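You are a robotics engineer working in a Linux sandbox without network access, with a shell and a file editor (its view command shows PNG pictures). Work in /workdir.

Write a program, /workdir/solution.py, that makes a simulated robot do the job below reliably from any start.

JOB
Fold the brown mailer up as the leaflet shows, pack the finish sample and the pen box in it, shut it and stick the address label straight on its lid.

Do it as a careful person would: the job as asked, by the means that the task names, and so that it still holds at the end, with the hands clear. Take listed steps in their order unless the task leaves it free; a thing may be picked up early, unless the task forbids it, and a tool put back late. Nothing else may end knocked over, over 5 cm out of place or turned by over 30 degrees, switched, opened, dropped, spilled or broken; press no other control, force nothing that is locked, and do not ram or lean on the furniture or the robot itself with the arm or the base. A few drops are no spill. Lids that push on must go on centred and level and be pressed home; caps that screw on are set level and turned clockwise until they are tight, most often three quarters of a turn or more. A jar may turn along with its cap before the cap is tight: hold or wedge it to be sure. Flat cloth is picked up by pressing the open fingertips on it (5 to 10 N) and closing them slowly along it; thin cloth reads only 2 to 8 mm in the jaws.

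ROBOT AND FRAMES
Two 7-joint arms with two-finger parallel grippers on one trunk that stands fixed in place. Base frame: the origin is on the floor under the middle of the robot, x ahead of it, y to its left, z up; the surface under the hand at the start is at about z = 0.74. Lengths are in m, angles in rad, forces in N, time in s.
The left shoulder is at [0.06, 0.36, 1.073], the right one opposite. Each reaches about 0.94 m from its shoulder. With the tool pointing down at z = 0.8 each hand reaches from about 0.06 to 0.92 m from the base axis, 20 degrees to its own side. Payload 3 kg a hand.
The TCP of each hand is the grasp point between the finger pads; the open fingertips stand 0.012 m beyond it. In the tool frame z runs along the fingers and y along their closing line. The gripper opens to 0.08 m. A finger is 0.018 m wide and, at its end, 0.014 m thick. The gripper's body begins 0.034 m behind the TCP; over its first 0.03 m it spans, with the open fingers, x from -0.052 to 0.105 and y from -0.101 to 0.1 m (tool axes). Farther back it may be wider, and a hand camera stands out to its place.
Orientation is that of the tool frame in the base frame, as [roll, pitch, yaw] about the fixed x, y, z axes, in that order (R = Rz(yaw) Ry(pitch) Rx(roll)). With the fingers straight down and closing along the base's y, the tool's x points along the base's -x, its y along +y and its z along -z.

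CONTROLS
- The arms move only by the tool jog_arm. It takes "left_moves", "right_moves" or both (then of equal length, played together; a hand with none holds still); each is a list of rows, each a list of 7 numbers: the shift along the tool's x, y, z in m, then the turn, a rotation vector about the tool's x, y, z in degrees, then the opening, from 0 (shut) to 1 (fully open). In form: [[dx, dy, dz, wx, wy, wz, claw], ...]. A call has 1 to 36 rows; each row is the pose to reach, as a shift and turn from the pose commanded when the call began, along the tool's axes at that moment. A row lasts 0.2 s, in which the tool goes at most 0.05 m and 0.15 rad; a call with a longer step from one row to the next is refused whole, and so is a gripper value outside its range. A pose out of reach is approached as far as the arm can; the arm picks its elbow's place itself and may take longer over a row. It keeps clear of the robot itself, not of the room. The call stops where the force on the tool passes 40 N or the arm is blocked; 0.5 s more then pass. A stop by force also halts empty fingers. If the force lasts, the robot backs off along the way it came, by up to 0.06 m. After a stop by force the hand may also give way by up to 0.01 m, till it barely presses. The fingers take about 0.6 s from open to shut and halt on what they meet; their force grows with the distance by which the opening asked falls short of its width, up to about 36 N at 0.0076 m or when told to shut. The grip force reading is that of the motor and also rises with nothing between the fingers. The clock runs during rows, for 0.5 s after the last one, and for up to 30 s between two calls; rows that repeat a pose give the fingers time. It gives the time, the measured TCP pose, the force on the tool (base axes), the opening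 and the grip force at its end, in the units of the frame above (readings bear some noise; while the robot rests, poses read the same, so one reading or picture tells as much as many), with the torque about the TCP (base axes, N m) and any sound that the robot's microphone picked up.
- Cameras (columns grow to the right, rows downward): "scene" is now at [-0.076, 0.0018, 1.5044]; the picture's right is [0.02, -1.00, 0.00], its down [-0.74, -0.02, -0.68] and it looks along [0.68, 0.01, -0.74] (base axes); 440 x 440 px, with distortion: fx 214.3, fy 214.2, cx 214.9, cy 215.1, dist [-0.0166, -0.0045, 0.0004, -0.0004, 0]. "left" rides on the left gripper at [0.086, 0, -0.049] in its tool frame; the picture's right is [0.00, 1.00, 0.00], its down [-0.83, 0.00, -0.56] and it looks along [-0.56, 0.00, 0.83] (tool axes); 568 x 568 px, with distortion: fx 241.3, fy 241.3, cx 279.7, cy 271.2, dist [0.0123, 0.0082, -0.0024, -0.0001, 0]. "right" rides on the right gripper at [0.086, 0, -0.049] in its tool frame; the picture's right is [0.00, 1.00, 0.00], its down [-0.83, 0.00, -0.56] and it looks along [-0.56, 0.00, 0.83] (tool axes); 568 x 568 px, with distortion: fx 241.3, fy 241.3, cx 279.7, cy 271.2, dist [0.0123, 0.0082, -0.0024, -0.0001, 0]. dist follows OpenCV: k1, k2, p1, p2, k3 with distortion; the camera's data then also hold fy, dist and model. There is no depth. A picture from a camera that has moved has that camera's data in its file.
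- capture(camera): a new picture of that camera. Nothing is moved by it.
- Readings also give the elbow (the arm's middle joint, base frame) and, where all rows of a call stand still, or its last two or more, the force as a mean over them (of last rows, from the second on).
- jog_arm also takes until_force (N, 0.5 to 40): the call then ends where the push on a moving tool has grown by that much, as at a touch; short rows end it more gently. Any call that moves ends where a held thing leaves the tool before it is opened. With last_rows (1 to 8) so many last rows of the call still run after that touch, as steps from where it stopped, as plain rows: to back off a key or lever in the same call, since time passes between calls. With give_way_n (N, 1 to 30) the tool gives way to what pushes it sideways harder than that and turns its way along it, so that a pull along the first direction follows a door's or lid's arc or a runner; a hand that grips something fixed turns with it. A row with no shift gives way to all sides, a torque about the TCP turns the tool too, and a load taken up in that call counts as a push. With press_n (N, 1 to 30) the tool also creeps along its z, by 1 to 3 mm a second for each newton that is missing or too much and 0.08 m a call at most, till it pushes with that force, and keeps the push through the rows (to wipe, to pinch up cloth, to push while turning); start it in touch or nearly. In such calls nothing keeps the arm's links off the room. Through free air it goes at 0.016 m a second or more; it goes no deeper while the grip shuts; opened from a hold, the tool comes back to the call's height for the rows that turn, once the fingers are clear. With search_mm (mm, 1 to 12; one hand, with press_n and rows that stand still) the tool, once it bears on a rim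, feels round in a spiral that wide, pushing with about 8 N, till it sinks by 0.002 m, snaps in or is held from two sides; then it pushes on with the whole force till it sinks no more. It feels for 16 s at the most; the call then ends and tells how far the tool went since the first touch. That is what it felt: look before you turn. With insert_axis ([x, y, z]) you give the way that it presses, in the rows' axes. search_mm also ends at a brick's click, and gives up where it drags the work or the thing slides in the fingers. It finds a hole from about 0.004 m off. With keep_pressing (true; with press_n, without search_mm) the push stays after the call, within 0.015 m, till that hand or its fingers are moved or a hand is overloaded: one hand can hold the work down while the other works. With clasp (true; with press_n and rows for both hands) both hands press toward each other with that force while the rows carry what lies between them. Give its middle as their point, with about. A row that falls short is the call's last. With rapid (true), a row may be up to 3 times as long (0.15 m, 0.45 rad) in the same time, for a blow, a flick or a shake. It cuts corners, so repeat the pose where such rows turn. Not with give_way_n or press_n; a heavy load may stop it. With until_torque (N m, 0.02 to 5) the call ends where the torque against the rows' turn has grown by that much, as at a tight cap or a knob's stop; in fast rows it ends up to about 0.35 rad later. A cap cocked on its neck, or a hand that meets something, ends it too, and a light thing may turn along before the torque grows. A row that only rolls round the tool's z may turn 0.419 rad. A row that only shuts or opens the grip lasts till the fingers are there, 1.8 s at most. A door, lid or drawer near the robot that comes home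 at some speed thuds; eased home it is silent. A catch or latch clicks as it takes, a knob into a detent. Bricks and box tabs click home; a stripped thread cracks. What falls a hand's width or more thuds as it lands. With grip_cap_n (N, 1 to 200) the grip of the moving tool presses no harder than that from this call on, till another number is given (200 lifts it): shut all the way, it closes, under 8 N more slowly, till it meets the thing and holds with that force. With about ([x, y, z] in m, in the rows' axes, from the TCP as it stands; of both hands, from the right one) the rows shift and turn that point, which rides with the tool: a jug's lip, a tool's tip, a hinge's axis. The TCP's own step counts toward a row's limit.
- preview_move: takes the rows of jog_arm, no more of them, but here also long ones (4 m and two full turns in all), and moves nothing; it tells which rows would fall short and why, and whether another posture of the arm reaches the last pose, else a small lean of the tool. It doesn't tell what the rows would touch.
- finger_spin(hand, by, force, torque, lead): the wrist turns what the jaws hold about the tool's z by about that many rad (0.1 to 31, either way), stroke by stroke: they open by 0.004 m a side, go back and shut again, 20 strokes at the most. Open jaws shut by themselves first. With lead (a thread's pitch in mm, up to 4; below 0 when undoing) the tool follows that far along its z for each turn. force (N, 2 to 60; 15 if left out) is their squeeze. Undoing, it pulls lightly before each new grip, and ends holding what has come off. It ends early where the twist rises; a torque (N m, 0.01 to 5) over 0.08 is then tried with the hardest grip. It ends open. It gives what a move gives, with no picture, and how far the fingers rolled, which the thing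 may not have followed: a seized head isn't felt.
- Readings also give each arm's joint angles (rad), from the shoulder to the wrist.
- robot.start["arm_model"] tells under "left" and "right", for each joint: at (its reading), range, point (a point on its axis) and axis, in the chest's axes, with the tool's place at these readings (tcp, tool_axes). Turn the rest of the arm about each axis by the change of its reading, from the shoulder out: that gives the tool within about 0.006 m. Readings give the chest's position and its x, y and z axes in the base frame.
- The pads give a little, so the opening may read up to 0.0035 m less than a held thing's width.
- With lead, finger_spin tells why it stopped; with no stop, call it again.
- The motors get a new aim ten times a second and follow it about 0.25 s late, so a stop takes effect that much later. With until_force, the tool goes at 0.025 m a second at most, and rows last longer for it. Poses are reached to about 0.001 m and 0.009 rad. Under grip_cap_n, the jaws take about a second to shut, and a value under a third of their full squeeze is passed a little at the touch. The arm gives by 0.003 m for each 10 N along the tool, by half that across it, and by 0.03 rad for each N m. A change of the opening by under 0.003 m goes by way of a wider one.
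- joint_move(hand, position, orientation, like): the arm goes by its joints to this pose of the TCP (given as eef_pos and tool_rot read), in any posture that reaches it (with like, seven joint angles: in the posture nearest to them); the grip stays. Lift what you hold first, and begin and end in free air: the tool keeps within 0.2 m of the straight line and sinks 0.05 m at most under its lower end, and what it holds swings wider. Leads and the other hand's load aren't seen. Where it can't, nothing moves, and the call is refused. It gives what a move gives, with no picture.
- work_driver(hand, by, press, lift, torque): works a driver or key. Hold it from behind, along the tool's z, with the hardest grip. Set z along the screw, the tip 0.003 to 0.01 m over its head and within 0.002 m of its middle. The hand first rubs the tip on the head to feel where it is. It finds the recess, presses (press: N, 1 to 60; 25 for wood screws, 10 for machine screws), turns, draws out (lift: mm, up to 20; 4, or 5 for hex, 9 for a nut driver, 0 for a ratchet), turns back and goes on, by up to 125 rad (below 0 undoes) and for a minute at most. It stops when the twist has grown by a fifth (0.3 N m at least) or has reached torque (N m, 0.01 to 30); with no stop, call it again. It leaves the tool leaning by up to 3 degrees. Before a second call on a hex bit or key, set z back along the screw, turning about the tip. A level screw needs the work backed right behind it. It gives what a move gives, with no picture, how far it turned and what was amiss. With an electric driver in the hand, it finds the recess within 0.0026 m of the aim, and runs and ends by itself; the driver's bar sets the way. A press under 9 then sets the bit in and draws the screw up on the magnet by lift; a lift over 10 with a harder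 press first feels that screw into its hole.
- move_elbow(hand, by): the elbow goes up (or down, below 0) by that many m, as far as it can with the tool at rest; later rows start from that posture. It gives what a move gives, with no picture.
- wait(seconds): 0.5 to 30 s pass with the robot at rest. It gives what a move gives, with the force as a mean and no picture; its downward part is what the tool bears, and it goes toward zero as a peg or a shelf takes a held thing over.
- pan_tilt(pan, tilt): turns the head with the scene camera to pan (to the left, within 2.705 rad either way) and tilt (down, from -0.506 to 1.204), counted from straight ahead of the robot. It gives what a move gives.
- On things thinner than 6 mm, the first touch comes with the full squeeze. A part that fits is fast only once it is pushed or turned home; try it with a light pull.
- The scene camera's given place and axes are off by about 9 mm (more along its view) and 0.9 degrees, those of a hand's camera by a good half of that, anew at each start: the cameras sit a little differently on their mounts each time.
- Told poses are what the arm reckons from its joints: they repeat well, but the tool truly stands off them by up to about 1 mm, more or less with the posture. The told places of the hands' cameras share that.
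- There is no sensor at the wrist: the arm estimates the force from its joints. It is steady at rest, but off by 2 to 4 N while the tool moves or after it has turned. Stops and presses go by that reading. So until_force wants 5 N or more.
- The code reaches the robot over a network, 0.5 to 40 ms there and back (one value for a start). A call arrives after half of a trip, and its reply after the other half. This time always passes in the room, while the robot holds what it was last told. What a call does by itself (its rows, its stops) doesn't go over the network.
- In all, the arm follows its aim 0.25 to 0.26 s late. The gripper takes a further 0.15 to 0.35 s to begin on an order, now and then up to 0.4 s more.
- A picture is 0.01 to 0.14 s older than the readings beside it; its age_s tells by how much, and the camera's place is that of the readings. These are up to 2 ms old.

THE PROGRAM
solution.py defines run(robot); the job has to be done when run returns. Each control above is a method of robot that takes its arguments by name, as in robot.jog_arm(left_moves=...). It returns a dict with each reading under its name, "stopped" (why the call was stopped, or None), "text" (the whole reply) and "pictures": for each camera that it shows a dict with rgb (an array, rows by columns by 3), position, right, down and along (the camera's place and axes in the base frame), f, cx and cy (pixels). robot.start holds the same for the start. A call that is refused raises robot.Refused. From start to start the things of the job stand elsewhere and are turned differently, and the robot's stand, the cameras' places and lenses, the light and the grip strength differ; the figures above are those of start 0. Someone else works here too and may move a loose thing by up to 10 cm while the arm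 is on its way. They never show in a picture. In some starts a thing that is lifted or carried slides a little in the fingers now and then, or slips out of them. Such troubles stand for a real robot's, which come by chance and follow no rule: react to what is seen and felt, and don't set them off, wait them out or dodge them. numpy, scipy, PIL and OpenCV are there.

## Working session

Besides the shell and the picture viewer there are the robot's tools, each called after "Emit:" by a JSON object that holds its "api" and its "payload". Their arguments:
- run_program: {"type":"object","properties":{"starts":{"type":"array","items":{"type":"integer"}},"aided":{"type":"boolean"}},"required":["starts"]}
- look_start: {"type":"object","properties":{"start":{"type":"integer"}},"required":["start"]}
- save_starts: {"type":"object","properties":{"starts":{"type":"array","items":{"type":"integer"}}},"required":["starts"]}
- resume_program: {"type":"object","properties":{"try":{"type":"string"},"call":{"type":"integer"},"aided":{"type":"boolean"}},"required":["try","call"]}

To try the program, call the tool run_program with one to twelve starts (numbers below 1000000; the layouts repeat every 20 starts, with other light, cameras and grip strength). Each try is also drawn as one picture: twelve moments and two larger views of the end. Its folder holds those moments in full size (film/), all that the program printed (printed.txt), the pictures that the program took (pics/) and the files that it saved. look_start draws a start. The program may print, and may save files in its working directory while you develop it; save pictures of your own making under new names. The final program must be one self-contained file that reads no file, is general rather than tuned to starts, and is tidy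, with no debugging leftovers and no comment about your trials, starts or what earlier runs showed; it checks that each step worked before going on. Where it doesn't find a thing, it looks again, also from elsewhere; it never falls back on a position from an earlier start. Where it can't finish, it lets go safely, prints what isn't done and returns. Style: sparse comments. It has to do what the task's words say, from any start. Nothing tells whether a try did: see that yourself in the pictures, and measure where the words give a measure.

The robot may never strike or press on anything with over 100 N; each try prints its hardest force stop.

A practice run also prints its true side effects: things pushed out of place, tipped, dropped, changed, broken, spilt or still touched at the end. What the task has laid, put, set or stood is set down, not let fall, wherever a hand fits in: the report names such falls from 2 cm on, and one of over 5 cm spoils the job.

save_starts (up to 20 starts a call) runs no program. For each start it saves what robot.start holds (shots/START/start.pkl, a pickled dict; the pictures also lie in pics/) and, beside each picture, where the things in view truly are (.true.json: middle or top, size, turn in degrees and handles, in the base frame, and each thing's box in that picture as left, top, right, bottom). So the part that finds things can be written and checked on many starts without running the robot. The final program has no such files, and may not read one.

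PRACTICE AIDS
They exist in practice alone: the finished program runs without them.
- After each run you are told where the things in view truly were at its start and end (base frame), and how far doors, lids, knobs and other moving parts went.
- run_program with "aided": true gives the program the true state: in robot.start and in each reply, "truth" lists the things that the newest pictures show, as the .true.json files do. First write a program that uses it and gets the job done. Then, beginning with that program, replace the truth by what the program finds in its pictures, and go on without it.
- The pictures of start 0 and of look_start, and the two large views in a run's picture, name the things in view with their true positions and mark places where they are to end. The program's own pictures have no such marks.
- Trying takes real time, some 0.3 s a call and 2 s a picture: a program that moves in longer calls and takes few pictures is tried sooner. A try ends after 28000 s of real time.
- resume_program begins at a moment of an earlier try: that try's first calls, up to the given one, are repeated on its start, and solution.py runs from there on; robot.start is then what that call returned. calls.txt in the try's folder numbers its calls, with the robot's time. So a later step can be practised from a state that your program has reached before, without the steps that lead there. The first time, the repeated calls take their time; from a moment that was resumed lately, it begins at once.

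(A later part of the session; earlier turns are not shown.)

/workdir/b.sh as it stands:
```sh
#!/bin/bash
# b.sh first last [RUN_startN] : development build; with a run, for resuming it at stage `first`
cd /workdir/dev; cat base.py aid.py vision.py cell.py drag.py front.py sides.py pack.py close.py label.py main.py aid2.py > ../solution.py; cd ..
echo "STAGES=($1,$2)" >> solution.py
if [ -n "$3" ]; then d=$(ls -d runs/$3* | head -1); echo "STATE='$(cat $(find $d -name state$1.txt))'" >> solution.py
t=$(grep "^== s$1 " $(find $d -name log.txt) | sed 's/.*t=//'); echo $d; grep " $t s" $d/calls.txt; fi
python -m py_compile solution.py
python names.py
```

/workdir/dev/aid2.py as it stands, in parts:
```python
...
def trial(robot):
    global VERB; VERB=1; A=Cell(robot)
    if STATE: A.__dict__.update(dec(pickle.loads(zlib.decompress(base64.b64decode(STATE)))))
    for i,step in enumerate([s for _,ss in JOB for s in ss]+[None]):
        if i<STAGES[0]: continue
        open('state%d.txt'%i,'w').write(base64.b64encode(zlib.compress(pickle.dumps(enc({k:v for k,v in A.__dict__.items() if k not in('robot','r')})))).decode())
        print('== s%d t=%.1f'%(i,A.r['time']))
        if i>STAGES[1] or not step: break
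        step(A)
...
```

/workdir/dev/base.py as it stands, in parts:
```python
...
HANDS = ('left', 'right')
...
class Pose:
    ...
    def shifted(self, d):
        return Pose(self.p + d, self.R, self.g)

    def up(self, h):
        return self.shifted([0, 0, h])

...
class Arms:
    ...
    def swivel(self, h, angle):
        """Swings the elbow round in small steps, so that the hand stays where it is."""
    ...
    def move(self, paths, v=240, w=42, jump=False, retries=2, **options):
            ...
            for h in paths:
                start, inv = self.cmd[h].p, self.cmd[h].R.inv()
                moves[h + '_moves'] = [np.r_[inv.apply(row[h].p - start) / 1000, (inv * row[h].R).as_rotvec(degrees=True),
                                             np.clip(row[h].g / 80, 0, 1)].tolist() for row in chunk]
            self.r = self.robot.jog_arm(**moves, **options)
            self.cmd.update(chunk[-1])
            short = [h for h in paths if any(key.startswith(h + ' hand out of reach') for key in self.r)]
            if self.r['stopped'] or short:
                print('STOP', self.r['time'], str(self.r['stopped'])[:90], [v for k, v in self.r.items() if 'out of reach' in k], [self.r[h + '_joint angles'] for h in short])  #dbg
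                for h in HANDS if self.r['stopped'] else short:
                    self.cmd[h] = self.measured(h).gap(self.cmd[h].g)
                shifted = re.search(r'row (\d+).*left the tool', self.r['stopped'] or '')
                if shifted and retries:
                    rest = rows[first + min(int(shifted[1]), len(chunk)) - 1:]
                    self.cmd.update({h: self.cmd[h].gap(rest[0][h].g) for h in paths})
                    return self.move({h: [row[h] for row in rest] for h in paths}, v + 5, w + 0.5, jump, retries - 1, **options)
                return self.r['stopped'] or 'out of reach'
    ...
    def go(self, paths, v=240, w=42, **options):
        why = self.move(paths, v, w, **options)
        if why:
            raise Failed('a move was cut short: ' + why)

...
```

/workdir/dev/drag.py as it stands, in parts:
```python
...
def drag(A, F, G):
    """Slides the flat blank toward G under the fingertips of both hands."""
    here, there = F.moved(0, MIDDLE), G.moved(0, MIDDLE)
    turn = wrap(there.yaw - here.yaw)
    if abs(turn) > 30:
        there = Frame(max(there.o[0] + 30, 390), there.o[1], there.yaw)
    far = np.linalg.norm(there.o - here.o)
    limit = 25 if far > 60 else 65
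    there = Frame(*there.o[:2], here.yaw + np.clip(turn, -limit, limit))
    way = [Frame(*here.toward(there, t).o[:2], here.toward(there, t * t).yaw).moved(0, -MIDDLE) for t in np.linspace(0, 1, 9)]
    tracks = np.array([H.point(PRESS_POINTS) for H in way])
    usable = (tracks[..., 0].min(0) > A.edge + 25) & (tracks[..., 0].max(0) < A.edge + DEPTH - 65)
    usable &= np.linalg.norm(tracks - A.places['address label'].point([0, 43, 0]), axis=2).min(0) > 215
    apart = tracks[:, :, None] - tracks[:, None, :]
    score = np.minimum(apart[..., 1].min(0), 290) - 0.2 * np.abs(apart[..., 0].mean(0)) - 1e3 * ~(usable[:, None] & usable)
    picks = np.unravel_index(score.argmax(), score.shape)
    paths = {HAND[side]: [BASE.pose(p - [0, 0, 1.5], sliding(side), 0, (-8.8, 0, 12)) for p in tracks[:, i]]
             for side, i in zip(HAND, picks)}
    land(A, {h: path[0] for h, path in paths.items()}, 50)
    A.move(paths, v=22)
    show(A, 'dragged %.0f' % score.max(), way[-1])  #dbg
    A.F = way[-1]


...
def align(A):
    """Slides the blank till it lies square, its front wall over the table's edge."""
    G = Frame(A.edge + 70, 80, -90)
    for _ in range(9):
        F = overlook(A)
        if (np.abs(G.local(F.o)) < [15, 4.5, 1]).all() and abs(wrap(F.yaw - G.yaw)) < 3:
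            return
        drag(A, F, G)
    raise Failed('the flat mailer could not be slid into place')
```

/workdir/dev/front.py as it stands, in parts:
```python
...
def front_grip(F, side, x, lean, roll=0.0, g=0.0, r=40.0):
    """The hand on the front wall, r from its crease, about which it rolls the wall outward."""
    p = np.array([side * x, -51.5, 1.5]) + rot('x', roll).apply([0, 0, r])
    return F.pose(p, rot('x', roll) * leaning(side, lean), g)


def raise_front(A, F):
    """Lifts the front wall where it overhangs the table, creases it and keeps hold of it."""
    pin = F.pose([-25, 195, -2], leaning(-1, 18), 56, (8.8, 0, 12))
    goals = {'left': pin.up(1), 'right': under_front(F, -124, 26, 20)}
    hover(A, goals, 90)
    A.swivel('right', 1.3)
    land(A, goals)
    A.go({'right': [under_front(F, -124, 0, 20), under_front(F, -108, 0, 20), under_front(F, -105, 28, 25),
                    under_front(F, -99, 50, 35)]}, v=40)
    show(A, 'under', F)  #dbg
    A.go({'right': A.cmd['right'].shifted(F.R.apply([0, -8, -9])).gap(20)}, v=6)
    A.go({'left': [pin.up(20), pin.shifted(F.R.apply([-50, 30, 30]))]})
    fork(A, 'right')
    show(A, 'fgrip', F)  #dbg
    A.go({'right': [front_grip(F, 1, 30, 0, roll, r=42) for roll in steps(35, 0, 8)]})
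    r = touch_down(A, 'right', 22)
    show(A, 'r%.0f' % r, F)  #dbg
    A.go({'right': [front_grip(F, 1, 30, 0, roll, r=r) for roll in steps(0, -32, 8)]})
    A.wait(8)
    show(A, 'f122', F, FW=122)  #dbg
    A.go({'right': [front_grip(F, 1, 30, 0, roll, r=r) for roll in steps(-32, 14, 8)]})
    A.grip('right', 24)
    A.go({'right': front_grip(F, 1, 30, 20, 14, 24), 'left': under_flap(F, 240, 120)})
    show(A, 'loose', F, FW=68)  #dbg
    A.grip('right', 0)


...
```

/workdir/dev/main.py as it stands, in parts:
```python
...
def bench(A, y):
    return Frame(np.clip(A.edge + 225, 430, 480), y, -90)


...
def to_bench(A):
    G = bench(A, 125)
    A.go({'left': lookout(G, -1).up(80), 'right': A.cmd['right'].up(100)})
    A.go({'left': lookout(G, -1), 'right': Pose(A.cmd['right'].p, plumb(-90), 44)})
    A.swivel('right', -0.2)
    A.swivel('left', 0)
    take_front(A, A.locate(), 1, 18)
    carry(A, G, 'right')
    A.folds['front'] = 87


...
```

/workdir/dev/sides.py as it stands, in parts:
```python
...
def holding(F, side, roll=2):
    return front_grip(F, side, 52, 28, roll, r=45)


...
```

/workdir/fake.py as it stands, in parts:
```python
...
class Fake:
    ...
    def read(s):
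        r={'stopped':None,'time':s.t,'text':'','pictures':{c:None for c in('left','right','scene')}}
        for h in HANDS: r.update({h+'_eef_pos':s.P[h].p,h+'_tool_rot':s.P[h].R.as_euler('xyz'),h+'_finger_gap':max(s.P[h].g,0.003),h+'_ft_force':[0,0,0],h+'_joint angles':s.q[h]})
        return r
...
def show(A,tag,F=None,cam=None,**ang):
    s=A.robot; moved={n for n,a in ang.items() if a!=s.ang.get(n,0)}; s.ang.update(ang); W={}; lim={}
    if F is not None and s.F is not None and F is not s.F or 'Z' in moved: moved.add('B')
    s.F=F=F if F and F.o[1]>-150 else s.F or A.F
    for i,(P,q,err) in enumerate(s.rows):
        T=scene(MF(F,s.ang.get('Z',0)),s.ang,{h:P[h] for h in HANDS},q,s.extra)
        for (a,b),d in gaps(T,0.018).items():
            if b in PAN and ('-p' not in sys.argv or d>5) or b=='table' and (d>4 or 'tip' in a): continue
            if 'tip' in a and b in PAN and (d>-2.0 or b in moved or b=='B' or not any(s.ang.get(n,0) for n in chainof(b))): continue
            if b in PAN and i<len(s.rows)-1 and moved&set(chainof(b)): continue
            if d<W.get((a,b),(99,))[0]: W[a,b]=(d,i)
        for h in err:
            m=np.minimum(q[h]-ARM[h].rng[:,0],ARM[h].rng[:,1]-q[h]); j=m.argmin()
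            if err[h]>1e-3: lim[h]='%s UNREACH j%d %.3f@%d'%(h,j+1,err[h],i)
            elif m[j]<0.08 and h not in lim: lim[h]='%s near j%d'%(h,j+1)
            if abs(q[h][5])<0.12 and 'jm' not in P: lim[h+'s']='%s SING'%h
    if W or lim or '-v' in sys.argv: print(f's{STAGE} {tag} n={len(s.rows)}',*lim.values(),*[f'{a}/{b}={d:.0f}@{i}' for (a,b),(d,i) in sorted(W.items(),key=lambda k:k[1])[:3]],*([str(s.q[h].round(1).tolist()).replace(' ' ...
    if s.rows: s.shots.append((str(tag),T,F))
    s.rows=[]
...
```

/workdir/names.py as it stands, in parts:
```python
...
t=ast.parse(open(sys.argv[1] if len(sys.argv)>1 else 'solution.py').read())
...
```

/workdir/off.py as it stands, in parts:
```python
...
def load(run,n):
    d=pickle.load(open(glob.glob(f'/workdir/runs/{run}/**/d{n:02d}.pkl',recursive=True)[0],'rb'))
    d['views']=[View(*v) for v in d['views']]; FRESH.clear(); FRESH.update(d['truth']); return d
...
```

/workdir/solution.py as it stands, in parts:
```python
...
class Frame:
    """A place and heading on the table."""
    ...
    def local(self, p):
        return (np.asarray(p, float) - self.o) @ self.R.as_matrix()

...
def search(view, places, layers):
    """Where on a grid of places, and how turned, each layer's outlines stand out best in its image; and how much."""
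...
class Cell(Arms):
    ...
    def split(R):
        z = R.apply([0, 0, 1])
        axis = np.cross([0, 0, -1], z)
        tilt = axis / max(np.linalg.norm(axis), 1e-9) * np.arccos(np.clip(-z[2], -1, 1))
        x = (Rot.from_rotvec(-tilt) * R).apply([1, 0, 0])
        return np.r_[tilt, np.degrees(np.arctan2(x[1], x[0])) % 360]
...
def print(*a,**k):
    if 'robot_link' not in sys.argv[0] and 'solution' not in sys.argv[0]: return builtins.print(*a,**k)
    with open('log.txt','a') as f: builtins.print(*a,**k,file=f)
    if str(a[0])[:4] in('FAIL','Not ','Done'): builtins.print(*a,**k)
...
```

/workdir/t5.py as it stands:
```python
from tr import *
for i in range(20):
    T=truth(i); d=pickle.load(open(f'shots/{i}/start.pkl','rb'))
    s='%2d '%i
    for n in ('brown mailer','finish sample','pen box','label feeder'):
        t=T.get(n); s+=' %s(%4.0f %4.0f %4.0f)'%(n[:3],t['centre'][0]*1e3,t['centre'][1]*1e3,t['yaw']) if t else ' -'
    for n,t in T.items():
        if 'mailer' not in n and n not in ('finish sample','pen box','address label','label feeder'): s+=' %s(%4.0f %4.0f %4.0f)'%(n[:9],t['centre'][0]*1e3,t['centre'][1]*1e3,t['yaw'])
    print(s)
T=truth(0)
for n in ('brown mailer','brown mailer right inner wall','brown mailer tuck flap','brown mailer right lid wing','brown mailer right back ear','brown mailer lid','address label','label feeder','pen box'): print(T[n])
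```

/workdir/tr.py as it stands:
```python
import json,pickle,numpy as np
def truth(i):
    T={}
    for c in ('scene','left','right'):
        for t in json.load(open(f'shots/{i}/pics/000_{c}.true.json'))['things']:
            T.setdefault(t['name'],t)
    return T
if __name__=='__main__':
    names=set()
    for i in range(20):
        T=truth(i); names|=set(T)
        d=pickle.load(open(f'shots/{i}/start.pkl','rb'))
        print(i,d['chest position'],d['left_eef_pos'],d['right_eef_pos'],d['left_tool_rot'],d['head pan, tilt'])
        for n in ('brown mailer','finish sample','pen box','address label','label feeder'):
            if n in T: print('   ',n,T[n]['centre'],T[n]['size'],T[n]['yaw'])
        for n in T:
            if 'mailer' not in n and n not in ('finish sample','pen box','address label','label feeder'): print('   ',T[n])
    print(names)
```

```bash
cd /workdir && ls runs | tail -12; for r in runs/07[3-6]*; do echo $r; ./lg $(basename $r) 2 | tail -45; done
```

```text
071_start16
071_start19
071_start3
072_start16
072_start19
072_start3
073_start16
074_start11
074_start16
074_start19
075_start16
076_start16
runs/073_start16
== s7 t=240.5
52 24 [20, 8, 24, 26]
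56 24 [24, 12, 28, 28]
52 28 [28, 28, 28, 28]
54 28 [28, 28, 28, 28]
52 32 [28, 28, 28, 28]
every row is in reach
== s8 t=240.5
runs/074_start11
== s2 t=68.2
loc#11 t=72 0.97 d(-0.2 -0.4 0.0) err(1.1 -0.6 0.2)
dragged 253 t=85 M(-14 -4 2) -5/0  l(-2 -4 13|0.0)e(-2 -2 5/1) r(-4 4 12|0.0)e(-3 -1 5/0)
loc#12 t=86 0.93 d(-11.8 -3.7 -4.5) err(1.1 -0.6 0.7)
dragged 196 t=100 M(-47 1 2) -21/0  l(-5 0 12|0.0)e(-3 0 4/1) r(6 1 12|0.0)e(0 0 5/0)
loc#13 t=102 0.03 d(-0.6 -0.3 2.9) err(46.7 -4.1 23.6)
loc#14 t=102 0.97 d(-0.5 -0.9 -0.9) err(0.5 -0.9 0.1)
loc#15 t=102 0.97 d(-0.5 -0.9 -0.9) err(0.5 -0.9 0.1)
loc#16 t=102 0.97 d(-3.5 -0.9 -0.9) err(0.5 -0.9 0.1)
STOP 117.1 stopped in row 34 (left hand): the force on the tool passed its limit at 40 N (the reading [] []
dragged 226 t=117 M(-61 37 2) -39/0  l(0 -3 0|14.0) r(0 0 0|0.0)
loc#17 t=119 0.14 d(4.4 -6.7 -1.3) err(65.8 -42.0 37.8)
loc#18 t=119 0.96 d(0.9 -1.3 1.0) err(0.9 -1.3 -0.0)
loc#19 t=119 0.96 d(0.9 -1.3 1.0) err(0.9 -1.3 -0.0)
loc#20 t=119 0.96 d(-5.7 -1.6 1.0) err(0.9 -1.3 -0.0)
dragged 247 t=140 M(-6 3 2) -4/0  l(1 5 13|0.0)e(0 5 4/1) r(2 -4 13|0.0)e(0 0 5/0)
loc#21 t=142 0.97 d(-6.8 1.9 -4.0) err(-0.8 -0.2 0.0)
dragged 288 t=150 M(0 4 2) 0/0  l(-2 5 12|0.0)e(0 4 4/1) r(1 4 11|0.0)e(0 3 5/1)
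loc#22 t=151 0.96 d(-0.5 2.2 -0.1) err(-0.5 -0.9 -0.1)
== s3 t=151.0
under t=165 M(2 4 23) 0/15 BW=7 FW=2 L=8 l(-1 0 9|56.1)e(1 2 4/0) r(2 -2 -2|54.3)
fgrip t=172 M(2 -6 11) 0/9 FW=44 L=1 l(-3 0 1|56.1) r(0 2 0|2.5)
STOP 175.3 stopped in row 9 (right hand): the force on the tool changed by as much as was asked; the  [] []
r34 t=175 M(1 0 2) 0/0 BW=0 FW=89 l(-2 1 2|56.1) r(-1 1 1|2.5)
STOP 176.6 None ['row 4 (row 4: the arm would meet the other arm; short by 0.003 m and 0.052 rad)'] [[-0.326, 1.264, 1.187, 2.086, -0.908, 1.108, -0.159]]
FAILED a move was cut short: out of reach
runs/074_start16
r34 t=106 M(2 1 2) -0/0 BW=0 FW=88 L=0 l(-2 4 -1|56.1) r(0 0 1|2.6)
f122 t=116 M(2 0 2) 1/1 FW=121 l(-1 2 -2|56.1) r(-1 -1 2|2.6)
loose t=120 M(2 8 2) 1/0 FW=71 l(2 3 -1|38.0) r(-1 -1 2|23.4)
== s4 t=121.7
tipped t=124 M(2 -3 2) 0/13 FW=92 l(2 2 -2|38.0) r(0 -1 4|2.6)
in t=127 M(3 -3 3) 0/13 BW=-3 L=-2 l(2 4 -1|38.0) r(0 0 3|2.6)
shut t=138 M(2 7 2) 0/0 BW=2 FW=70 L=6 TF=46 l(2 3 1|2.6) r(0 -1 0|59.7)
STOP 142.8 stopped in row 13 (left hand): the force on the tool changed by as much as was asked; the  [] []
r21 t=143 M(3 -1 2) 0/0 BW=0 L=0 TF=89 l(1 0 3|2.6) r(-1 -1 0|59.7)
flap t=145 M(1 0 2) 0/0 FW=90 TF=61 l(0 -3 1|2.6) r(0 2 0|2.6)
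(45, 50, -8, 0.4) t=148 M(1 -4 7) -0/6 BW=25 FW=106 L=14 TF=6 l(-1 3 4|2.6)e(0 2 3/1) r(-1 -7 1|2.6)e(1 -2 -1/1)
(86, 68, 3, 0.9) t=149 M(0 0 2) -0/0 BW=79 FW=88 L=9 TF=-20 l(-3 2 1|2.6) r(0 -3 1|2.6)
(42, 56, 2, 1) t=152 M(0 1 2) 0/0 BW=40 FW=87 L=3 TF=13 l(-1 -3 2|2.6) r(-2 -1 2|2.6)
relaxed t=154 M(2 0 2) 0/0 FW=71 l(-2 -2 0|2.6) r(-1 0 1|29.7)
held t=159 M(2 0 2) 0/0  l(-1 -2 0|2.6) r(1 -7 21|58.1)e(0 0 8/0)
b100 t=161 M(2 -1 4) 0/0 BW=96 L=5 ROW=-2 TF=-18 l(2 1 1|2.6) r(1 -5 20|58.1)e(-1 1 8/0)
b153 t=163 M(1 -2 2) 1/0 L=18 RBE=-3 TF=-30 BW? l(1 4 3|2.6) r(-1 -5 20|58.1)e(-1 1 8/1)
b84 t=177 M(1 0 4) 1/0 BW=78 L=6 RBE=-1 TF=1 l(-4 -1 0|2.6) r(0 -4 20|58.1)e(-1 1 8/0)
bfree t=180 M(1 0 2) 0/0 BW=78 l(-2 -1 1|49.5) r(0 -3 20|58.1)e(-1 1 8/0)
== s5 t=179.7
loc#13 t=189 0.96 d(-0.4 0.1 0.3) err(-1.2 0.5 0.3)
taken t=198 M(2 0 2) -0/0 FW=87 ROW=0 l(-1 -3 2|0.0) r(-1 0 2|2.6)
carried t=200 M(1 0 2) 0/0  l(2 -2 1|0.0) r(0 0 1|2.6)
== s6 t=200.1
loc#14 t=200 0.92 d(0.8 0.7 -0.1) err(-0.2 0.5 -0.1)
behind t=206 M(0 0 2) 0/0  l(-1 -5 5|72.3) r(-1 -1 1|2.6)
half t=207 M(1 1 2) -1/0 BW=76 LFE=19 l(-4 -6 3|72.3) r(1 1 1|2.6)
in t=209 M(0 -1 2) 0/0 LFE=137 l(-5 -4 4|72.6) r(0 -1 0|2.6)
pinch t=211 M(1 0 2) -1/0 LFE=172 l(0 -4 4|4.0) r(-1 -2 0|2.6)
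free t=214 M(0 -1 2) 0/0 LFE=94 l(0 -6 3|71.9) r(0 0 0|2.6)
behind t=216 M(0 0 2) 0/0  l(-2 -4 4|71.9) r(-1 0 1|2.6)
half t=218 M(1 -1 2) 0/0 BW=87 LBE=22 l(-5 -3 5|71.9) r(2 -2 1|2.6)
in t=220 M(1 0 2) 0/0 BW=85 LBE=133 l(-4 -5 5|72.3) r(1 -1 1|2.6)
pinch t=222 M(0 0 2) 0/0 BW=88 LBE=172 LLW=2 L=11 l(-2 -4 4|4.0) r(1 -1 1|2.6)
free t=226 M(0 0 2) 0/0 BW=81 LBE? l(-1 -2 3|71.9) r(-1 -1 1|2.6)
beside t=231 M(0 0 2) 0/0 BW=78 l(-3 -3 3|77.9) r(-1 -3 1|2.6)
under t=233 M(-5 -3 24) 0/16 FW=72 LBE=95 ROW=3 l(-4 -4 2|77.9) r(-1 0 1|2.6)
down t=234 M(1 0 2) 0/0 FW=87 LIW=6 LOW=34 LWT=7 ROW=1 l(-1 -4 1|78.2) r(0 -1 4|2.6)
up t=236 M(1 0 2) 0/0 LOW=88 L=5 l(-2 -5 3|77.9) r(0 -1 2|2.6)
over t=238 M(1 0 2) 0/0 BW=77 LBE=97 LIW=57 LOW=90 LWT=68 l(-1 -4 10|49.2)e(0 0 2/0) r(2 -1 1|2.6)
off t=241 M(0 -1 2) 0/0 LBE=88 LIW=26 LOW=46 LWT=33 l(-2 -4 3|0.0) r(0 -1 2|2.6)
== s7 t=241.3
loc#15 t=241 0.96 d(0.5 0.3 0.3) err(0.3 -0.2 0.2)
STOP 245.5 None ['row 17 (row 17: the arm would meet the other arm; short by 0.005 m and 0.105 rad)'] [[0.37, 0.255, 0.044, 2.59, 1.155, 0.349, -0.689]]
FAILED a move was cut short: out of reach
runs/074_start19
r34 t=159 M(1 1 2) -0/0 BW=0 FW=89 l(3 -1 3|56.4) r(0 0 2|2.8)
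f122 t=169 M(1 2 2) -0/1 FW=122 l(1 -1 2|56.4) r(0 1 1|2.8)
loose t=174 M(1 0 2) -0/0 FW=71 l(1 2 1|38.4) r(0 2 -1|23.7)
== s4 t=175.0
tipped t=178 M(2 -1 3) 0/12 FW=91 l(2 0 2|38.4) r(-1 0 1|2.8)
in t=181 M(2 0 3) 0/12 BW=-3 L=-2 l(1 3 2|38.4) r(0 -1 1|2.8)
shut t=186 M(1 8 1) 0/0 BW=1 FW=71 L=7 TF=46 l(2 2 3|2.8) r(1 1 0|60.3)
STOP 190.7 stopped in row 13 (left hand): the force on the tool changed by as much as was asked; the  [] []
r21 t=191 M(2 0 2) 0/0 L=0 TF=89 l(-1 -1 2|2.8) r(-1 2 0|60.3)
flap t=194 M(2 1 2) 0/0 FW=90 TF=61 l(-1 -3 -1|2.8) r(0 2 0|2.8)
(45, 50, -8, 0.4) t=196 M(2 -3 7) -0/5 BW=28 FW=104 L=14 TF=5 l(-2 5 0|2.8)e(-1 2 1/1) r(1 -6 -2|2.8)e(0 -2 -1/0)
(86, 68, 3, 0.9) t=198 M(2 0 2) -0/0 BW=81 FW=87 L=8 TF=-20 l(-2 2 0|2.8) r(3 -2 -2|2.8)
(42, 56, 2, 1) t=200 M(2 0 2) 0/1 BW=41 FW=87 L=3 TF=13 l(-2 1 -1|2.8) r(0 -1 0|2.8)
relaxed t=202 M(2 -1 2) 0/0 FW=71 l(-1 1 -3|2.8) r(0 -1 0|29.9)
held t=206 M(2 -1 2) 0/0  l(-3 0 -2|2.8) r(3 -4 19|57.7)e(0 0 8/0)
b100 t=209 M(2 -1 4) 0/0 BW=96 L=6 ROW=-2 TF=-19 l(-1 1 -2|2.8) r(2 -4 19|57.7)e(0 0 8/0)
b153 t=211 M(1 -3 2) 1/0 L=19 RBE=-3 ROW=0 TF=-31 BW? l(-2 3 0|2.8) r(1 -4 20|58.0)e(-1 0 8/1)
b84 t=224 M(1 -2 4) 0/0 BW=78 L=6 RBE=-1 TF=1 l(-2 -3 -2|2.8) r(0 -5 19|58.0)e(-1 0 8/0)
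bfree t=227 M(0 -2 2) 0/0 BW=78 l(-3 -1 -3|49.9) r(0 -4 17|58.0)e(-1 0 8/0)
== s5 t=226.6
loc#19 t=235 0.88 d(-0.5 -3.1 0.5) err(-1.6 -0.9 0.5)
taken t=244 M(1 0 2) -0/0 FW=87 l(-2 0 -2|0.0) r(0 0 -1|2.8)
carried t=245 M(1 0 2) 0/0  l(-2 -1 -2|0.0) r(2 1 0|2.8)
== s6 t=245.4
loc#20 t=245 0.97 d(0.2 -1.3 -0.0) err(-0.8 -1.3 -0.0)
behind t=251 M(1 1 2) 0/0 BW=76 l(-8 -3 -8|72.5) r(0 0 0|2.8)
half t=253 M(2 2 2) 0/0 LFE=18 l(-9 -4 -7|72.2) r(2 2 -2|2.8)
in t=254 M(1 1 2) 0/0 LFE=140 l(-9 -2 -9|72.7) r(2 0 1|2.8)
pinch t=257 M(1 1 1) 0/0 LFE=172 l(-8 -1 -8|4.1) r(0 -1 0|2.8)
free t=260 M(1 1 2) 0/0 LFE=95 l(-7 -1 -7|72.2) r(0 0 0|2.8)
behind t=262 M(1 1 2) 0/0  l(-9 -4 -10|72.2) r(1 1 1|2.8)
half t=264 M(1 1 2) 0/0 BW=86 LBE=24 l(-8 -2 -8|72.0) r(2 0 -1|2.8)
in t=265 M(2 2 2) 0/0 LBE=133 l(-10 -3 -9|72.5) r(2 2 -1|2.8)
pinch t=268 M(1 0 2) 1/0 BW=88 LBE=172 LLW=2 L=10 l(-9 -1 -9|4.1) r(4 1 0|2.8)
free t=272 M(1 1 2) 0/0 BW=81 LBE? l(-9 -1 -8|72.0) r(0 2 0|2.8)
beside t=276 M(1 1 2) 0/0 BW=78 l(-5 0 -6|78.2) r(-1 1 -1|2.8)
under t=279 M(-4 -1 25) 0/16 FW=73 LBE=94 ROW=2 l(-4 -2 -6|78.2) r(1 1 -1|2.8)
down t=280 M(1 2 2) 0/0 FW=87 LIW=6 LOW=34 LWT=6 l(-5 -3 -8|78.2) r(1 1 2|2.8)
up t=282 M(2 2 2) 0/0 LOW=88 L=6 l(-8 -2 -4|78.2) r(1 1 1|2.8)
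over t=284 M(2 2 2) 0/0 BW=76 LBE=97 LIW=57 LOW=91 LWT=68 l(-4 -3 1|49.5)e(0 1 2/0) r(2 0 -2|2.8)
off t=287 M(1 1 2) 0/0 LBE=88 LIW=26 LOW=46 LWT=32 l(-4 -1 -5|0.0) r(1 0 0|2.8)
== s7 t=286.6
loc#21 t=287 0.84 d(1.6 2.6 0.7) err(0.8 1.3 0.6) LIW=17/26
STOP 291.3 None ['row 17 (row 17: the arm would meet the other arm; short by 0.005 m and 0.105 rad)'] [[0.323, 0.269, 0.077, 2.566, 1.124, 0.353, -0.67]]
FAILED a move was cut short: out of reach
runs/075_start16
== s7 t=240.5
[-0.047, 0.234, -0.094, 2.569, 1.19, 0.983, -1.171] [1.084, 0.503, -0.141, 2.215, 1.389, 0.276, -1.936]
52 24 0 [38.0, 38.0, 26.0, 4.0, 6.0]
52 28 0 [38.0, 38.0, 36.0, 20.0, 26.0]
60 26 0 [38.0, 38.0, 38.0, 22.0, 24.0]
52 26 8 [38.0, 38.0, 30.0, 12.0, 12.0]
52 34 0 [38.0, 38.0, 38.0, 38.0, 38.0]
== s8 t=240.5
runs/076_start16
== s7 t=240.5
loc#1 t=240 0.85 d(0.8 -0.7 0.5)
left hand would fall short: row 17, 18, 19, 20 (row 17: the arm would meet the other arm; short by 0.004 m and 0.087 rad; another posture of the arm reaches the last pose
left hand would fall short: row 17, 18, 19, 20 (row 17: the arm would meet the other arm; short by 0.004 m and 0.087 rad; another posture of the arm reaches the last pose
left hand would fall short: row 22, 23, 24, 25, 26, 27 (row 22: the arm would meet the other arm; short by 0.005 m and 0.105 rad; another posture of the arm reaches the l
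[0.059, 0.276, -0.079, 2.574, 1.333, 0.929, -1.201] [-137.  -22.   75.] [-137.  -22.   75.]
[0.133, 0.239, -0.026, 2.59, 1.375, 0.805, -1.131] [-109.  -22.   78.] [-109.  -22.   78.]
[0.202, 0.255, 0.023, 2.578, 1.419, 0.677, -1.079] [-83. -22.  69.] [-84. -22.  68.]
[0.36, 0.251, 0.045, 2.59, 1.19, 0.367, -0.723] [-75. -22.  62.] [-75. -22.  63.]
STOP 248.7 None ['row 1 (row 1: the arm would meet the other arm; short by 0.004 m and 0.087 rad)'] [[0.38, 0.253, 0.042, 2.594, 1.145, 0.335, -0.674]]
[0.38, 0.253, 0.042, 2.594, 1.145, 0.335, -0.674] [-74. -22.  61.] [-72. -22.  51.]
STOP 249.4 None ['row 1 (row 1: the arm would meet the other arm; short by 0.008 m and 0.122 rad)'] [[0.379, 0.255, 0.042, 2.594, 1.148, 0.337, -0.675]]
[0.379, 0.255, 0.042, 2.594, 1.148, 0.337, -0.675] [-74. -22.  61.] [-74. -22.  38.]
== s8 t=249.4
```

```bash
cd /workdir && cat off.py; cat > t9.py <<'E'
import sys,glob,pickle,re,numpy as np
G={}; exec(open('solution.py').read(),G); Frame=G['Frame']
for run in sys.argv[1:]:
    log=open(glob.glob(f'runs/{run}/**/log.txt',recursive=True)[0]).read(); edge=float(re.search(r'edge (\S+)',log)[1])
    s=log.split('== s2')[1].split('== s3')[0]; segs=s.split('dragged'); Fs=[]
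    for seg in segs:
        n=int(re.findall(r'loc#(\d+)',seg)[-1]); d=pickle.load(open(glob.glob(f'runs/{run}/**/d%02d.pkl'%n,recursive=True)[0],'rb')); t=d['truth']['brown mailer']
        Fs.append(Frame(t['centre'][0]*1000,t['centre'][1]*1000,t['yaw']))
    class A: pass
    A.edge=edge; A.places={'address label':Frame(500,-900,0)}
    for n in range(1,6):
        d=pickle.load(open(glob.glob(f'runs/{run}/**/d%02d.pkl'%n,recursive=True)[0],'rb'))
        if d['kind']=='address label': A.places={'address label':Frame(*d['I'])}
    G['land']=G['show']=lambda *a,**k:None
    for F,F2,seg in zip(Fs,Fs[1:],segs):
        P={}; A.move=lambda p,**k:P.update(p); G['drag'](A,F,Frame(edge+70,80,-90))
        tip=lambda Q:Q.p+Q.R.apply([-8.8,0,12])
        print(run,'yaw %.0f turn %.0f/%.0f'%(F.yaw,G['wrap'](F2.yaw-F.yaw),G['wrap'](A.F.yaw-F.yaw)),*['%s %s->%s len %.0f dir %s'%(h[0],F.local(tip(p[0]))[:2].round(),F2.local(tip(p[-1]))[:2].round(),np.linalg.norm(p[-1].p-p[0].p),(p[-1].p-p[0].p)[:2].round()) for h,p in P.items()],'STOP' if 'STOP' in seg else '')
E
./b.sh 0 99; python t9.py 074_start11 074_start16 074_start19 072_start3 072_start19 071_start3
```

```text
import pickle,glob,sys,numpy as np
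G={}; exec(open('/workdir/solution.py').read(),G); G['DUMP']=0; globals().update({k:v for k,v in G.items() if not k.startswith('__')})
def load(run,n):
    d=pickle.load(open(glob.glob(f'/workdir/runs/{run}/**/d{n:02d}.pkl',recursive=True)[0],'rb'))
    d['views']=[View(*v) for v in d['views']]; FRESH.clear(); FRESH.update(d['truth']); return d
def cell(d):
    A=Cell.__new__(Cell); A.folds=d.get('folds',{}); A.r={'time':d['t']}; return A
074_start11 yaw 114 turn 20/25 l [170. -28.]->[184.  -9.] len 160 dir [-154.   45.] r [-60. 110.]->[-57. 109.] len 68 dir [-38.  56.] 
074_start11 yaw 134 turn 45/65 l [ 65. -90.]->[136. -47.] len 169 dir [-166.  -31.] r [-20. 150.]->[-26. 149.] len 106 dir [106.  -2.] 
074_start11 yaw 179 turn 26/65 l [-105.  -80.]->[  39. -119.] len 203 dir [-203.   14.] r [ 15. 195.]->[-41. 171.] len 130 dir [117.  58.] STOP
074_start11 yaw -155 turn 61/65 l [-170.  -28.]->[-162.  -41.] len 235 dir [-234.   15.] r [ 85. 145.]->[ 81. 149.] len 100 dir [97. 24.] 
074_start11 yaw -94 turn 4/4 l [-170.   28.]->[-170.   25.] len 44 dir [-44.  -4.] r [125.  32.]->[125.  29.] len 24 dir [-23.  -4.] 
074_start16 yaw -66 turn -21/-24 l [-170.   28.]->[-169.   26.] len 75 dir [-69. -31.] r [125. -32.]->[123. -50.] len 196 dir [-194.  -32.] 
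074_start16 yaw -87 turn -3/-3 l [-170.  -28.]->[-171.  -31.] len 3 dir [-2.  2.] r [125. -32.]->[124. -35.] len 18 dir [-18.   2.] 
074_start19 yaw 21 turn -3/-25 l [ 40. 235.]->[100. 309.] len 157 dir [ 26. 155.] r [-60. -45.]->[-98.  87.] len 206 dir [-101.  180.] STOP
074_start19 yaw 18 turn -22/-25 l [-40. 235.]->[-41. 242.] len 127 dir [ 41. 120.] r [-105.  -80.]->[-122.  -69.] len 167 dir [-98. 135.] 
074_start19 yaw -4 turn -61/-65 l [-40. 235.]->[-31. 235.] len 196 dir [179. -81.] r [170. -28.]->[160. -42.] len 205 dir [-182.  -94.] 
074_start19 yaw -65 turn -23/-25 l [-170.   28.]->[-172.   29.] len 44 dir [36. 26.] r [125. -32.]->[121. -42.] len 97 dir [-94.  24.] 
072_start3 yaw 74 turn -22/-25 l [170.  28.]->[167.  28.] len 36 dir [-31. -17.] r [-105.  -80.]->[-113.  -65.] len 158 dir [-158.   -1.] 
072_start3 yaw 52 turn -56/-65 l [ 40. 235.]->[ 46. 235.] len 201 dir [198.  32.] r [-65. -90.]->[-109.  -70.] len 170 dir [-168.   22.] 
072_start3 yaw -4 turn -54/-65 l [-100.  172.]->[-107.  183.] len 151 dir [151.  15.] r [105. -80.]->[  46. -103.] len 198 dir [-198.   -1.] 
072_start3 yaw -58 turn -28/-32 l [-170.   28.]->[-171.   30.] len 89 dir [66. 60.] r [110.   0.]->[106. -17.] len 93 dir [-87.  32.] STOP
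072_start3 yaw -86 turn -4/-4 l [-170.  -28.]->[-170.  -31.] len 29 dir [-28.   5.] r [125. -32.]->[125. -35.] len 49 dir [-49.   5.] 
072_start19 yaw 20 turn -20/-25 l [-40. 235.]->[-34. 252.] len 189 dir [ 19. 188.] r [-60. -45.]->[-78. -25.] len 207 dir [-102.  180.] STOP
072_start19 yaw 0 turn -56/-65 l [-40. 235.]->[-35. 235.] len 194 dir [185. -59.] r [105. -80.]->[ 58. -99.] len 185 dir [-185.   -9.] 
072_start19 yaw -56 turn -31/-34 l [-170.   28.]->[-173.   33.] len 94 dir [74. 57.] r [170. -28.]->[163. -40.] len 129 dir [-126.   31.] 
072_start19 yaw -87 turn -3/-3 l [-170.  -28.]->[-171.  -31.] len 26 dir [-25.   7.] r [125. -32.]->[124. -35.] len 41 dir [-40.   7.] Traceback (most recent call last):
  File "/workdir/t9.py", line 4, in <module>
    log=open(glob.glob(f'runs/{run}/**/log.txt',recursive=True)[0]).read(); edge=float(re.search(r'edge (\S+)',log)[1])
             ~~~~~~~~~~~~~~~~~~~~~~~~~~~~~~~~~~~~~~~~~~~~~~~~~~^^^
IndexError: list index out of range
```

```bash
cd /workdir && python - <<'E'
import re
def sub(f,a,b,n=1):
    s=open('dev/'+f).read(); assert s.count(a)>=1,(f,a); open('dev/'+f,'w').write(s.replace(a,b))
sub('sides.py','front_grip(F, side, 52, 28, roll, r=45)','front_grip(F, side, 48, 36, roll, r=45)')
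sub('base.py',"[self.r[h + '_joint angles'] for h in short])","[self.r[h + '_joint angles'] for h in HANDS if short])")
sub('front.py',"A.go({'left': [pin.up(20), pin.shifted(F.R.apply([-50, 30, 30]))]})","A.go({'left': [pin.up(20), pin.shifted(F.R.apply([-50, 30, 40])), pin.shifted(F.R.apply([-140, 30, 60]))]})")
sub('front.py',"    A.swivel('right', 1.3)\n","    A.swivel('left', 0)\n    A.swivel('right', 1.3)\n")
sub('drag.py',"25 if far > 60 else 65","25 if far > 60 else 50")
sub('drag.py',"range(9)","range(14)")
sub('aid2.py',"print('== s%d t=%.1f'%(i,A.r['time']))","print('== s%d'%i,*[str([round(q,1) for q in A.r[h+'_joint angles']]).replace(' ','') for h in HANDS],'t=%.1f'%A.r['time'])")
E
cat > ed.py <<'E'
def sub(f,a,b):
    s=open('/workdir/dev/'+f).read(); assert s.count(a)==1,(f,a,s.count(a)); open('/workdir/dev/'+f,'w').write(s.replace(a,b))
E
./b.sh 0 99; python fake.py 295 379 -281 -82 -s 3 16; python fake.py 245 600 -400 -100 -s 3 16;  python fake.py 345 600 -400 -100 -s 3 16
```

```text
s3 under n=61 r.fin+/table=-1@52
s6 over n=8 l.tip-/r.sbox=29@5 l.body/r.sbox=37@7 l.fin-/r.sbox=38@6
s6 off n=7 l.tip-/r.sbox=37@0
s7 rolled n=20 l.body/r.sbox=10@19 l.body/r.fin-=30@19 l.body/r.tip-=30@19
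s7 shut n=9 l.body/r.sbox=11@0 l.body/r.fin-=31@0 l.body/r.tip-=31@0
s7 pinch n=13 l.body/r.sbox=16@7 l.body/r.tip-=29@12 l.body/r.fin-=31@12
s7 behind n=32 l.body/r.sbox=17@0 l.body/r.tip-=29@0 l.body/r.fin-=31@0
s7 in n=7 l.body/r.cam=39@6
s7 pinch n=4 l.body/r.cam=36@3
s7 free n=8 l.body/r.cam=36@0
s8 beside n=15 r.pilot/feeder=17@14
s8 under n=7 r.pilot/feeder=17@0
s8 over n=8 l.sbox/r.tip+=29@5 l.sbox/r.body=37@7 l.sbox/r.fin+=38@6
s8 off n=7 l.sbox/r.tip+=37@0
s8 rolled n=20 l.sbox/r.body=10@19 l.fin+/r.body=30@19 l.tip+/r.body=30@19
s8 shut n=9 l.sbox/r.body=11@0 l.fin+/r.body=31@0 l.tip+/r.body=31@0
s8 pinch n=13 l.sbox/r.body=16@3 l.tip+/r.body=29@12 l.fin+/r.body=31@12
s8 z2.0 n=8 l.sbox/r.body=17@0 l.tip+/r.body=21@7 l.tip-/r.body=24@7
s8 seated n=5 l.sbox/r.body=16@3 l.tip+/r.body=21@0 l.tip-/r.body=24@0
s9 carried n=13 l.sbox/r.body=29@0
s10 above n=64 l.body/r.body=40@63 l.pilot/r.body=45@63
s11 spun n=20 l.body/r.sbox=40@19
s11 back n=12 l.body/r.sbox=43@0
s11 spun n=20 l.body/r.body=12@18 l.body/r.pilot=23@19 l.pilot/r.body=25@18
s11 back n=12 l.body/r.body=12@0 l.body/r.pilot=23@0 l.pilot/r.body=25@0
s13 f50 n=39 l.cam/r.sbox=28@38
s13 roof n=6 l.cam/r.sbox=28@0 l.tip-/r.sbox=41@5 l.fin-/r.sbox=44@5
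s13 free n=9 l.cam/r.sbox=36@0 l.tip-/r.sbox=40@2 l.fin-/r.sbox=42@2
s15 open n=55 r.body/feeder=2@54 r.tip+/feeder=5@50 r.tip-/feeder=6@50
s15 near n=7 r.body/feeder=3@0 r.tip-/feeder=3@6 r.tip+/feeder=5@0
s15 shut n=1 r.tip-/feeder=4@0 r.tip+/feeder=6@0 r.fin-/feeder=9@0
s15 off n=12 r.tip-/feeder=7@0 r.tip+/feeder=11@0 r.fin-/feeder=11@0
s16 held n=13 l.sbox/r.tip+=22@12 l.body/r.tip+=22@12 l.body/r.tip-=22@12
s16 opened n=1 l.sbox/r.tip+=14@0 l.sbox/r.fin+=17@0 l.body/r.tip+=22@0
s16 pull n=10 l.sbox/r.tip+=17@0 l.sbox/r.fin+=20@0 l.body/r.tip+=22@0
total 368
s3 under n=61 r.fin+/table=-1@52
s6 over n=8 l.tip-/r.sbox=29@5 l.body/r.sbox=37@7 l.fin-/r.sbox=38@6
s6 off n=7 l.tip-/r.sbox=37@0
s7 rolled n=20 l.body/r.sbox=10@19 l.body/r.fin-=30@19 l.body/r.tip-=30@19
s7 shut n=9 l.body/r.sbox=11@0 l.body/r.fin-=31@0 l.body/r.tip-=31@0
s7 pinch n=13 l.body/r.sbox=16@5 l.body/r.tip-=29@12 l.body/r.fin-=31@12
s7 behind n=32 l.body/r.sbox=17@0 l.body/r.tip-=29@0 l.body/r.fin-=31@0
s7 in n=7 l.body/r.cam=39@6
s7 pinch n=4 l.body/r.cam=36@3
s7 free n=8 l.body/r.cam=36@0
s7 behind n=6 r.body/leaflet=-7@4 r.pilot/leaflet=16@4
s7 half n=5 r.body/leaflet=0@0
s8 over n=8 l.sbox/r.tip+=29@5 l.sbox/r.body=37@7 l.sbox/r.fin+=38@6
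s8 off n=7 l.sbox/r.tip+=37@0
s8 rolled n=20 l.sbox/r.body=10@19 l.fin+/r.body=30@19 l.tip+/r.body=30@19
s8 shut n=9 l.sbox/r.body=11@0 l.fin+/r.body=31@0 l.tip+/r.body=31@0
s8 pinch n=13 l.sbox/r.body=16@1 l.tip+/r.body=29@12 l.fin+/r.body=31@12
s8 z2.0 n=8 l.sbox/r.body=17@0 l.tip+/r.body=21@7 l.tip-/r.body=24@7
s8 seated n=5 l.sbox/r.body=16@3 l.tip+/r.body=21@0 l.tip-/r.body=24@0
s9 carried n=11 l.sbox/r.body=29@0
s10 above n=64 l.body/r.body=40@63 l.pilot/r.body=45@63
s11 spun n=20 l.body/r.sbox=40@19
s11 back n=12 l.body/r.sbox=43@0
s11 spun n=20 l.body/r.body=12@18 l.body/r.pilot=23@19 l.pilot/r.body=25@18
s11 back n=12 l.body/r.body=12@0 l.body/r.pilot=23@0 l.pilot/r.body=25@0
s13 f50 n=39 l.cam/r.sbox=28@38
s13 roof n=6 l.cam/r.sbox=28@0 l.tip-/r.sbox=41@5 l.fin-/r.sbox=44@5
s13 free n=9 l.cam/r.sbox=36@0 l.tip-/r.sbox=40@2 l.fin-/r.sbox=42@2
s15 open n=55 r.body/feeder=2@54 r.tip+/feeder=5@50 r.tip-/feeder=6@50
s15 near n=7 r.body/feeder=3@0 r.tip-/feeder=3@6 r.tip+/feeder=5@0
s15 shut n=1 r.tip-/feeder=4@0 r.tip+/feeder=6@0 r.fin-/feeder=9@0
s15 off n=12 r.tip-/feeder=7@0 r.tip+/feeder=11@0 r.fin-/feeder=11@0
s16 held n=13 l.sbox/r.tip+=22@12 l.body/r.tip+=22@11 l.body/r.tip-=22@12
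s16 opened n=1 l.sbox/r.tip+=14@0 l.sbox/r.fin+=17@0 l.body/r.tip+=22@0
s16 pull n=10 l.sbox/r.tip+=17@0 l.sbox/r.fin+=20@0 l.body/r.tip+=22@0
total 368
s3 under n=61 r.fin+/table=-1@52
s6 over n=8 l.tip-/r.sbox=29@5 l.body/r.sbox=37@7 l.fin-/r.sbox=38@6
s6 off n=7 l.tip-/r.sbox=37@0
s7 rolled n=20 l.body/r.sbox=10@19 l.body/r.fin-=30@19 l.body/r.tip-=30@19
s7 shut n=9 l.body/r.sbox=11@0 l.body/r.fin-=31@0 l.body/r.tip-=31@0
s7 pinch n=13 l.body/r.sbox=16@2 l.body/r.tip-=29@12 l.body/r.fin-=31@12
s7 behind n=32 l.body/r.sbox=17@0 l.body/r.tip-=29@0 l.body/r.fin-=31@0
s7 in n=7 l.body/r.cam=39@6
s7 pinch n=4 l.body/r.cam=36@3
s7 free n=8 l.body/r.cam=36@0
s8 over n=8 l.sbox/r.tip+=29@5 l.sbox/r.body=37@7 l.sbox/r.fin+=38@6
s8 off n=7 l.sbox/r.tip+=37@0
s8 rolled n=20 l.sbox/r.body=10@19 l.fin+/r.body=30@19 l.tip+/r.body=30@19
s8 shut n=9 l.sbox/r.body=11@0 l.fin+/r.body=31@0 l.tip+/r.body=31@0
s8 pinch n=13 l.sbox/r.body=16@0 l.tip+/r.body=29@12 l.fin+/r.body=31@12
s8 z2.0 n=8 l.sbox/r.body=17@0 l.tip+/r.body=21@7 l.tip-/r.body=24@7
s8 seated n=5 l.sbox/r.body=16@3 l.tip+/r.body=21@0 l.tip-/r.body=24@0
s9 carried n=11 l.sbox/r.body=29@0
s10 above n=64 l.body/r.body=40@63 l.pilot/r.body=45@63
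s11 spun n=20 l.body/r.sbox=40@19
s11 back n=12 l.body/r.sbox=43@0
s11 spun n=20 l.body/r.body=12@18 l.body/r.pilot=23@19 l.pilot/r.body=25@18
s11 back n=12 l.body/r.body=12@0 l.body/r.pilot=23@0 l.pilot/r.body=25@0
s13 f50 n=39 l.cam/r.sbox=28@38
s13 roof n=6 l.cam/r.sbox=28@0 l.tip-/r.sbox=41@5 l.fin-/r.sbox=44@5
s13 free n=9 l.cam/r.sbox=36@0 l.tip-/r.sbox=40@2 l.fin-/r.sbox=42@2
s15 open n=55 r.body/feeder=2@54 r.tip+/feeder=5@50 r.tip-/feeder=6@50
s15 near n=7 r.body/feeder=3@0 r.tip-/feeder=3@6 r.tip+/feeder=5@0
s15 shut n=1 r.tip-/feeder=4@0 r.tip+/feeder=6@0 r.fin-/feeder=9@0
s15 off n=12 r.tip-/feeder=7@0 r.tip+/feeder=11@0 r.fin-/feeder=11@0
s16 held n=13 l.sbox/r.tip+=22@12 l.body/r.tip+=22@11 l.body/r.tip-=22@12
s16 opened n=1 l.sbox/r.tip+=14@0 l.sbox/r.fin+=17@0 l.body/r.tip+=22@0
s16 pull n=10 l.sbox/r.tip+=17@0 l.sbox/r.fin+=20@0 l.body/r.tip+=22@0
total 368
```

```bash
cd /workdir && sed -i "s/            if d<W.get((a,b),(99,))\[0\]: W\[a,b\]=(d,i)/            if '-a' not in sys.argv and (b[1:2]=='.' and d>(26 if a[2:] in ('j6','fore','l6') or b[2:] in ('j6','fore','l6') else 9.5) or b=='feeder' and d>(1.5 if STAGE==15 else 12)): continue\n&/" fake.py && python - <<'E'
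from ed import sub
sub('main.py','np.clip(A.edge + 225, 430, 480)','min(A.edge + 200, 480)')
E
./b.sh 0 99; python fake.py 245 600 -400 -100 -s 3 16; python fake.py 245 379 -281 -82 -s 3 16
```

```text
s3 under n=61 r.fin+/table=-1@52
s7 behind n=6 r.body/leaflet=17@5
s7 z2.0 n=8 left SING
s7 seated n=5 left SING
total 373
s3 under n=61 r.fin+/table=-1@52
s7 behind n=6 r.body/leaflet=17@5
s7 z2.0 n=8 left SING
s7 seated n=5 left SING
total 373
```

```bash
cd /workdir && python t5.py | cut -c1-200; cat mock.py
```

```text
 0  bro( 529   32 -169) fin( 499  256 -172) pen( 533  404  164) lab( 715 -322 -107)
 1  bro( 505  -67  -94) fin( 551  230  -93) pen( 737  150   17) lab( 635 -341  -58)
 2  bro( 436 -181 -116) fin( 485  192  -87) pen( 600  127 -115) lab( 465 -505  -90)
 3  bro( 578   47   73) fin( 655  292  -96) pen( 418  286 -141) lab( 479 -305  -84)
 4  bro( 389   91  -73) fin( 409  392 -152) pen( 626  314   13) -
 5  bro( 467    5 -131) fin( 711  247 -138) pen( 493  294  133) - leaflet( 800  -98  -91)
 6  bro( 382 -158  -93) fin( 531  253  -62) pen( 521   59 -102) lab( 604 -446  -55) leaflet( 778  -68  -88)
 7  bro( 432 -128 -109) fin( 466  269  -96) pen( 683  149  141) lab( 647 -373 -118)
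 8  bro( 437  114  -88) fin( 316  323 -167) pen( 512  422    5) -
 9  bro( 397   90 -114) fin( 615  373  -55) pen( 607  212  121) -
10  bro( 440  -15 -151) fin( 387  272   35) pen( 570  247   92) lab( 509 -445  -63) leaflet( 808 -100  -90)
11  bro( 557   35  114) fin( 468  354  -18) pen( 670  307   99) lab( 422 -276  -82) leaflet( 858  -82  -87)
12  bro( 501  -41 -118) fin( 344  233 -120) pen( 528  238  122) lab( 583 -338  -56)
13  bro( 499  -42   70) fin( 448  384  -58) pen( 436  179  136) lab( 576 -336 -120) leaflet( 825  -91  -91)
14  bro( 419   40  -69) fin( 464  452  156) pen( 580  296  154) lab( 515 -249  -70)
15  bro( 503    1   60) fin( 521  348   60) pen( 739   63  -72) lab( 541 -354  -97)
16  bro( 455  114  -66) fin( 369  372   56) pen( 522  359 -124) - leaflet( 815    8  -94)
17  bro( 432  -67 -110) fin( 648  194 -149) pen( 446  314 -149) lab( 499 -375  -75)
18  bro( 514   48 -153) fin( 417  247   64) pen( 627  404  110) lab( 509 -307  -78)
19  bro( 569 -123   18) fin( 577  190  -26) pen( 731  111 -107) lab( 639 -391  -67) leaflet( 881   -7  -91)
{'name': 'brown mailer', 'centre': [0.529, 0.032, 0.741], 'size': [0.166, 0.103, 0.003], 'yaw': -169.0, 'tilt': 0, 'foot_top_z': [0.74, 0.743], 'box': [193, 216, 221, 248]}Traceback (most recent call last):
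  File "/workdir/t5.py", line 11, in <module>
    for n in ('brown mailer','brown mailer right inner wall','brown mailer tuck flap','brown mailer right lid wing','brown mailer right back ear','brown mailer lid','address label','label feeder','pen box'): print(T[n])
                                                                                                                                                                                                                      ~^^^
KeyError: 'brown mailer right inner wall'
```

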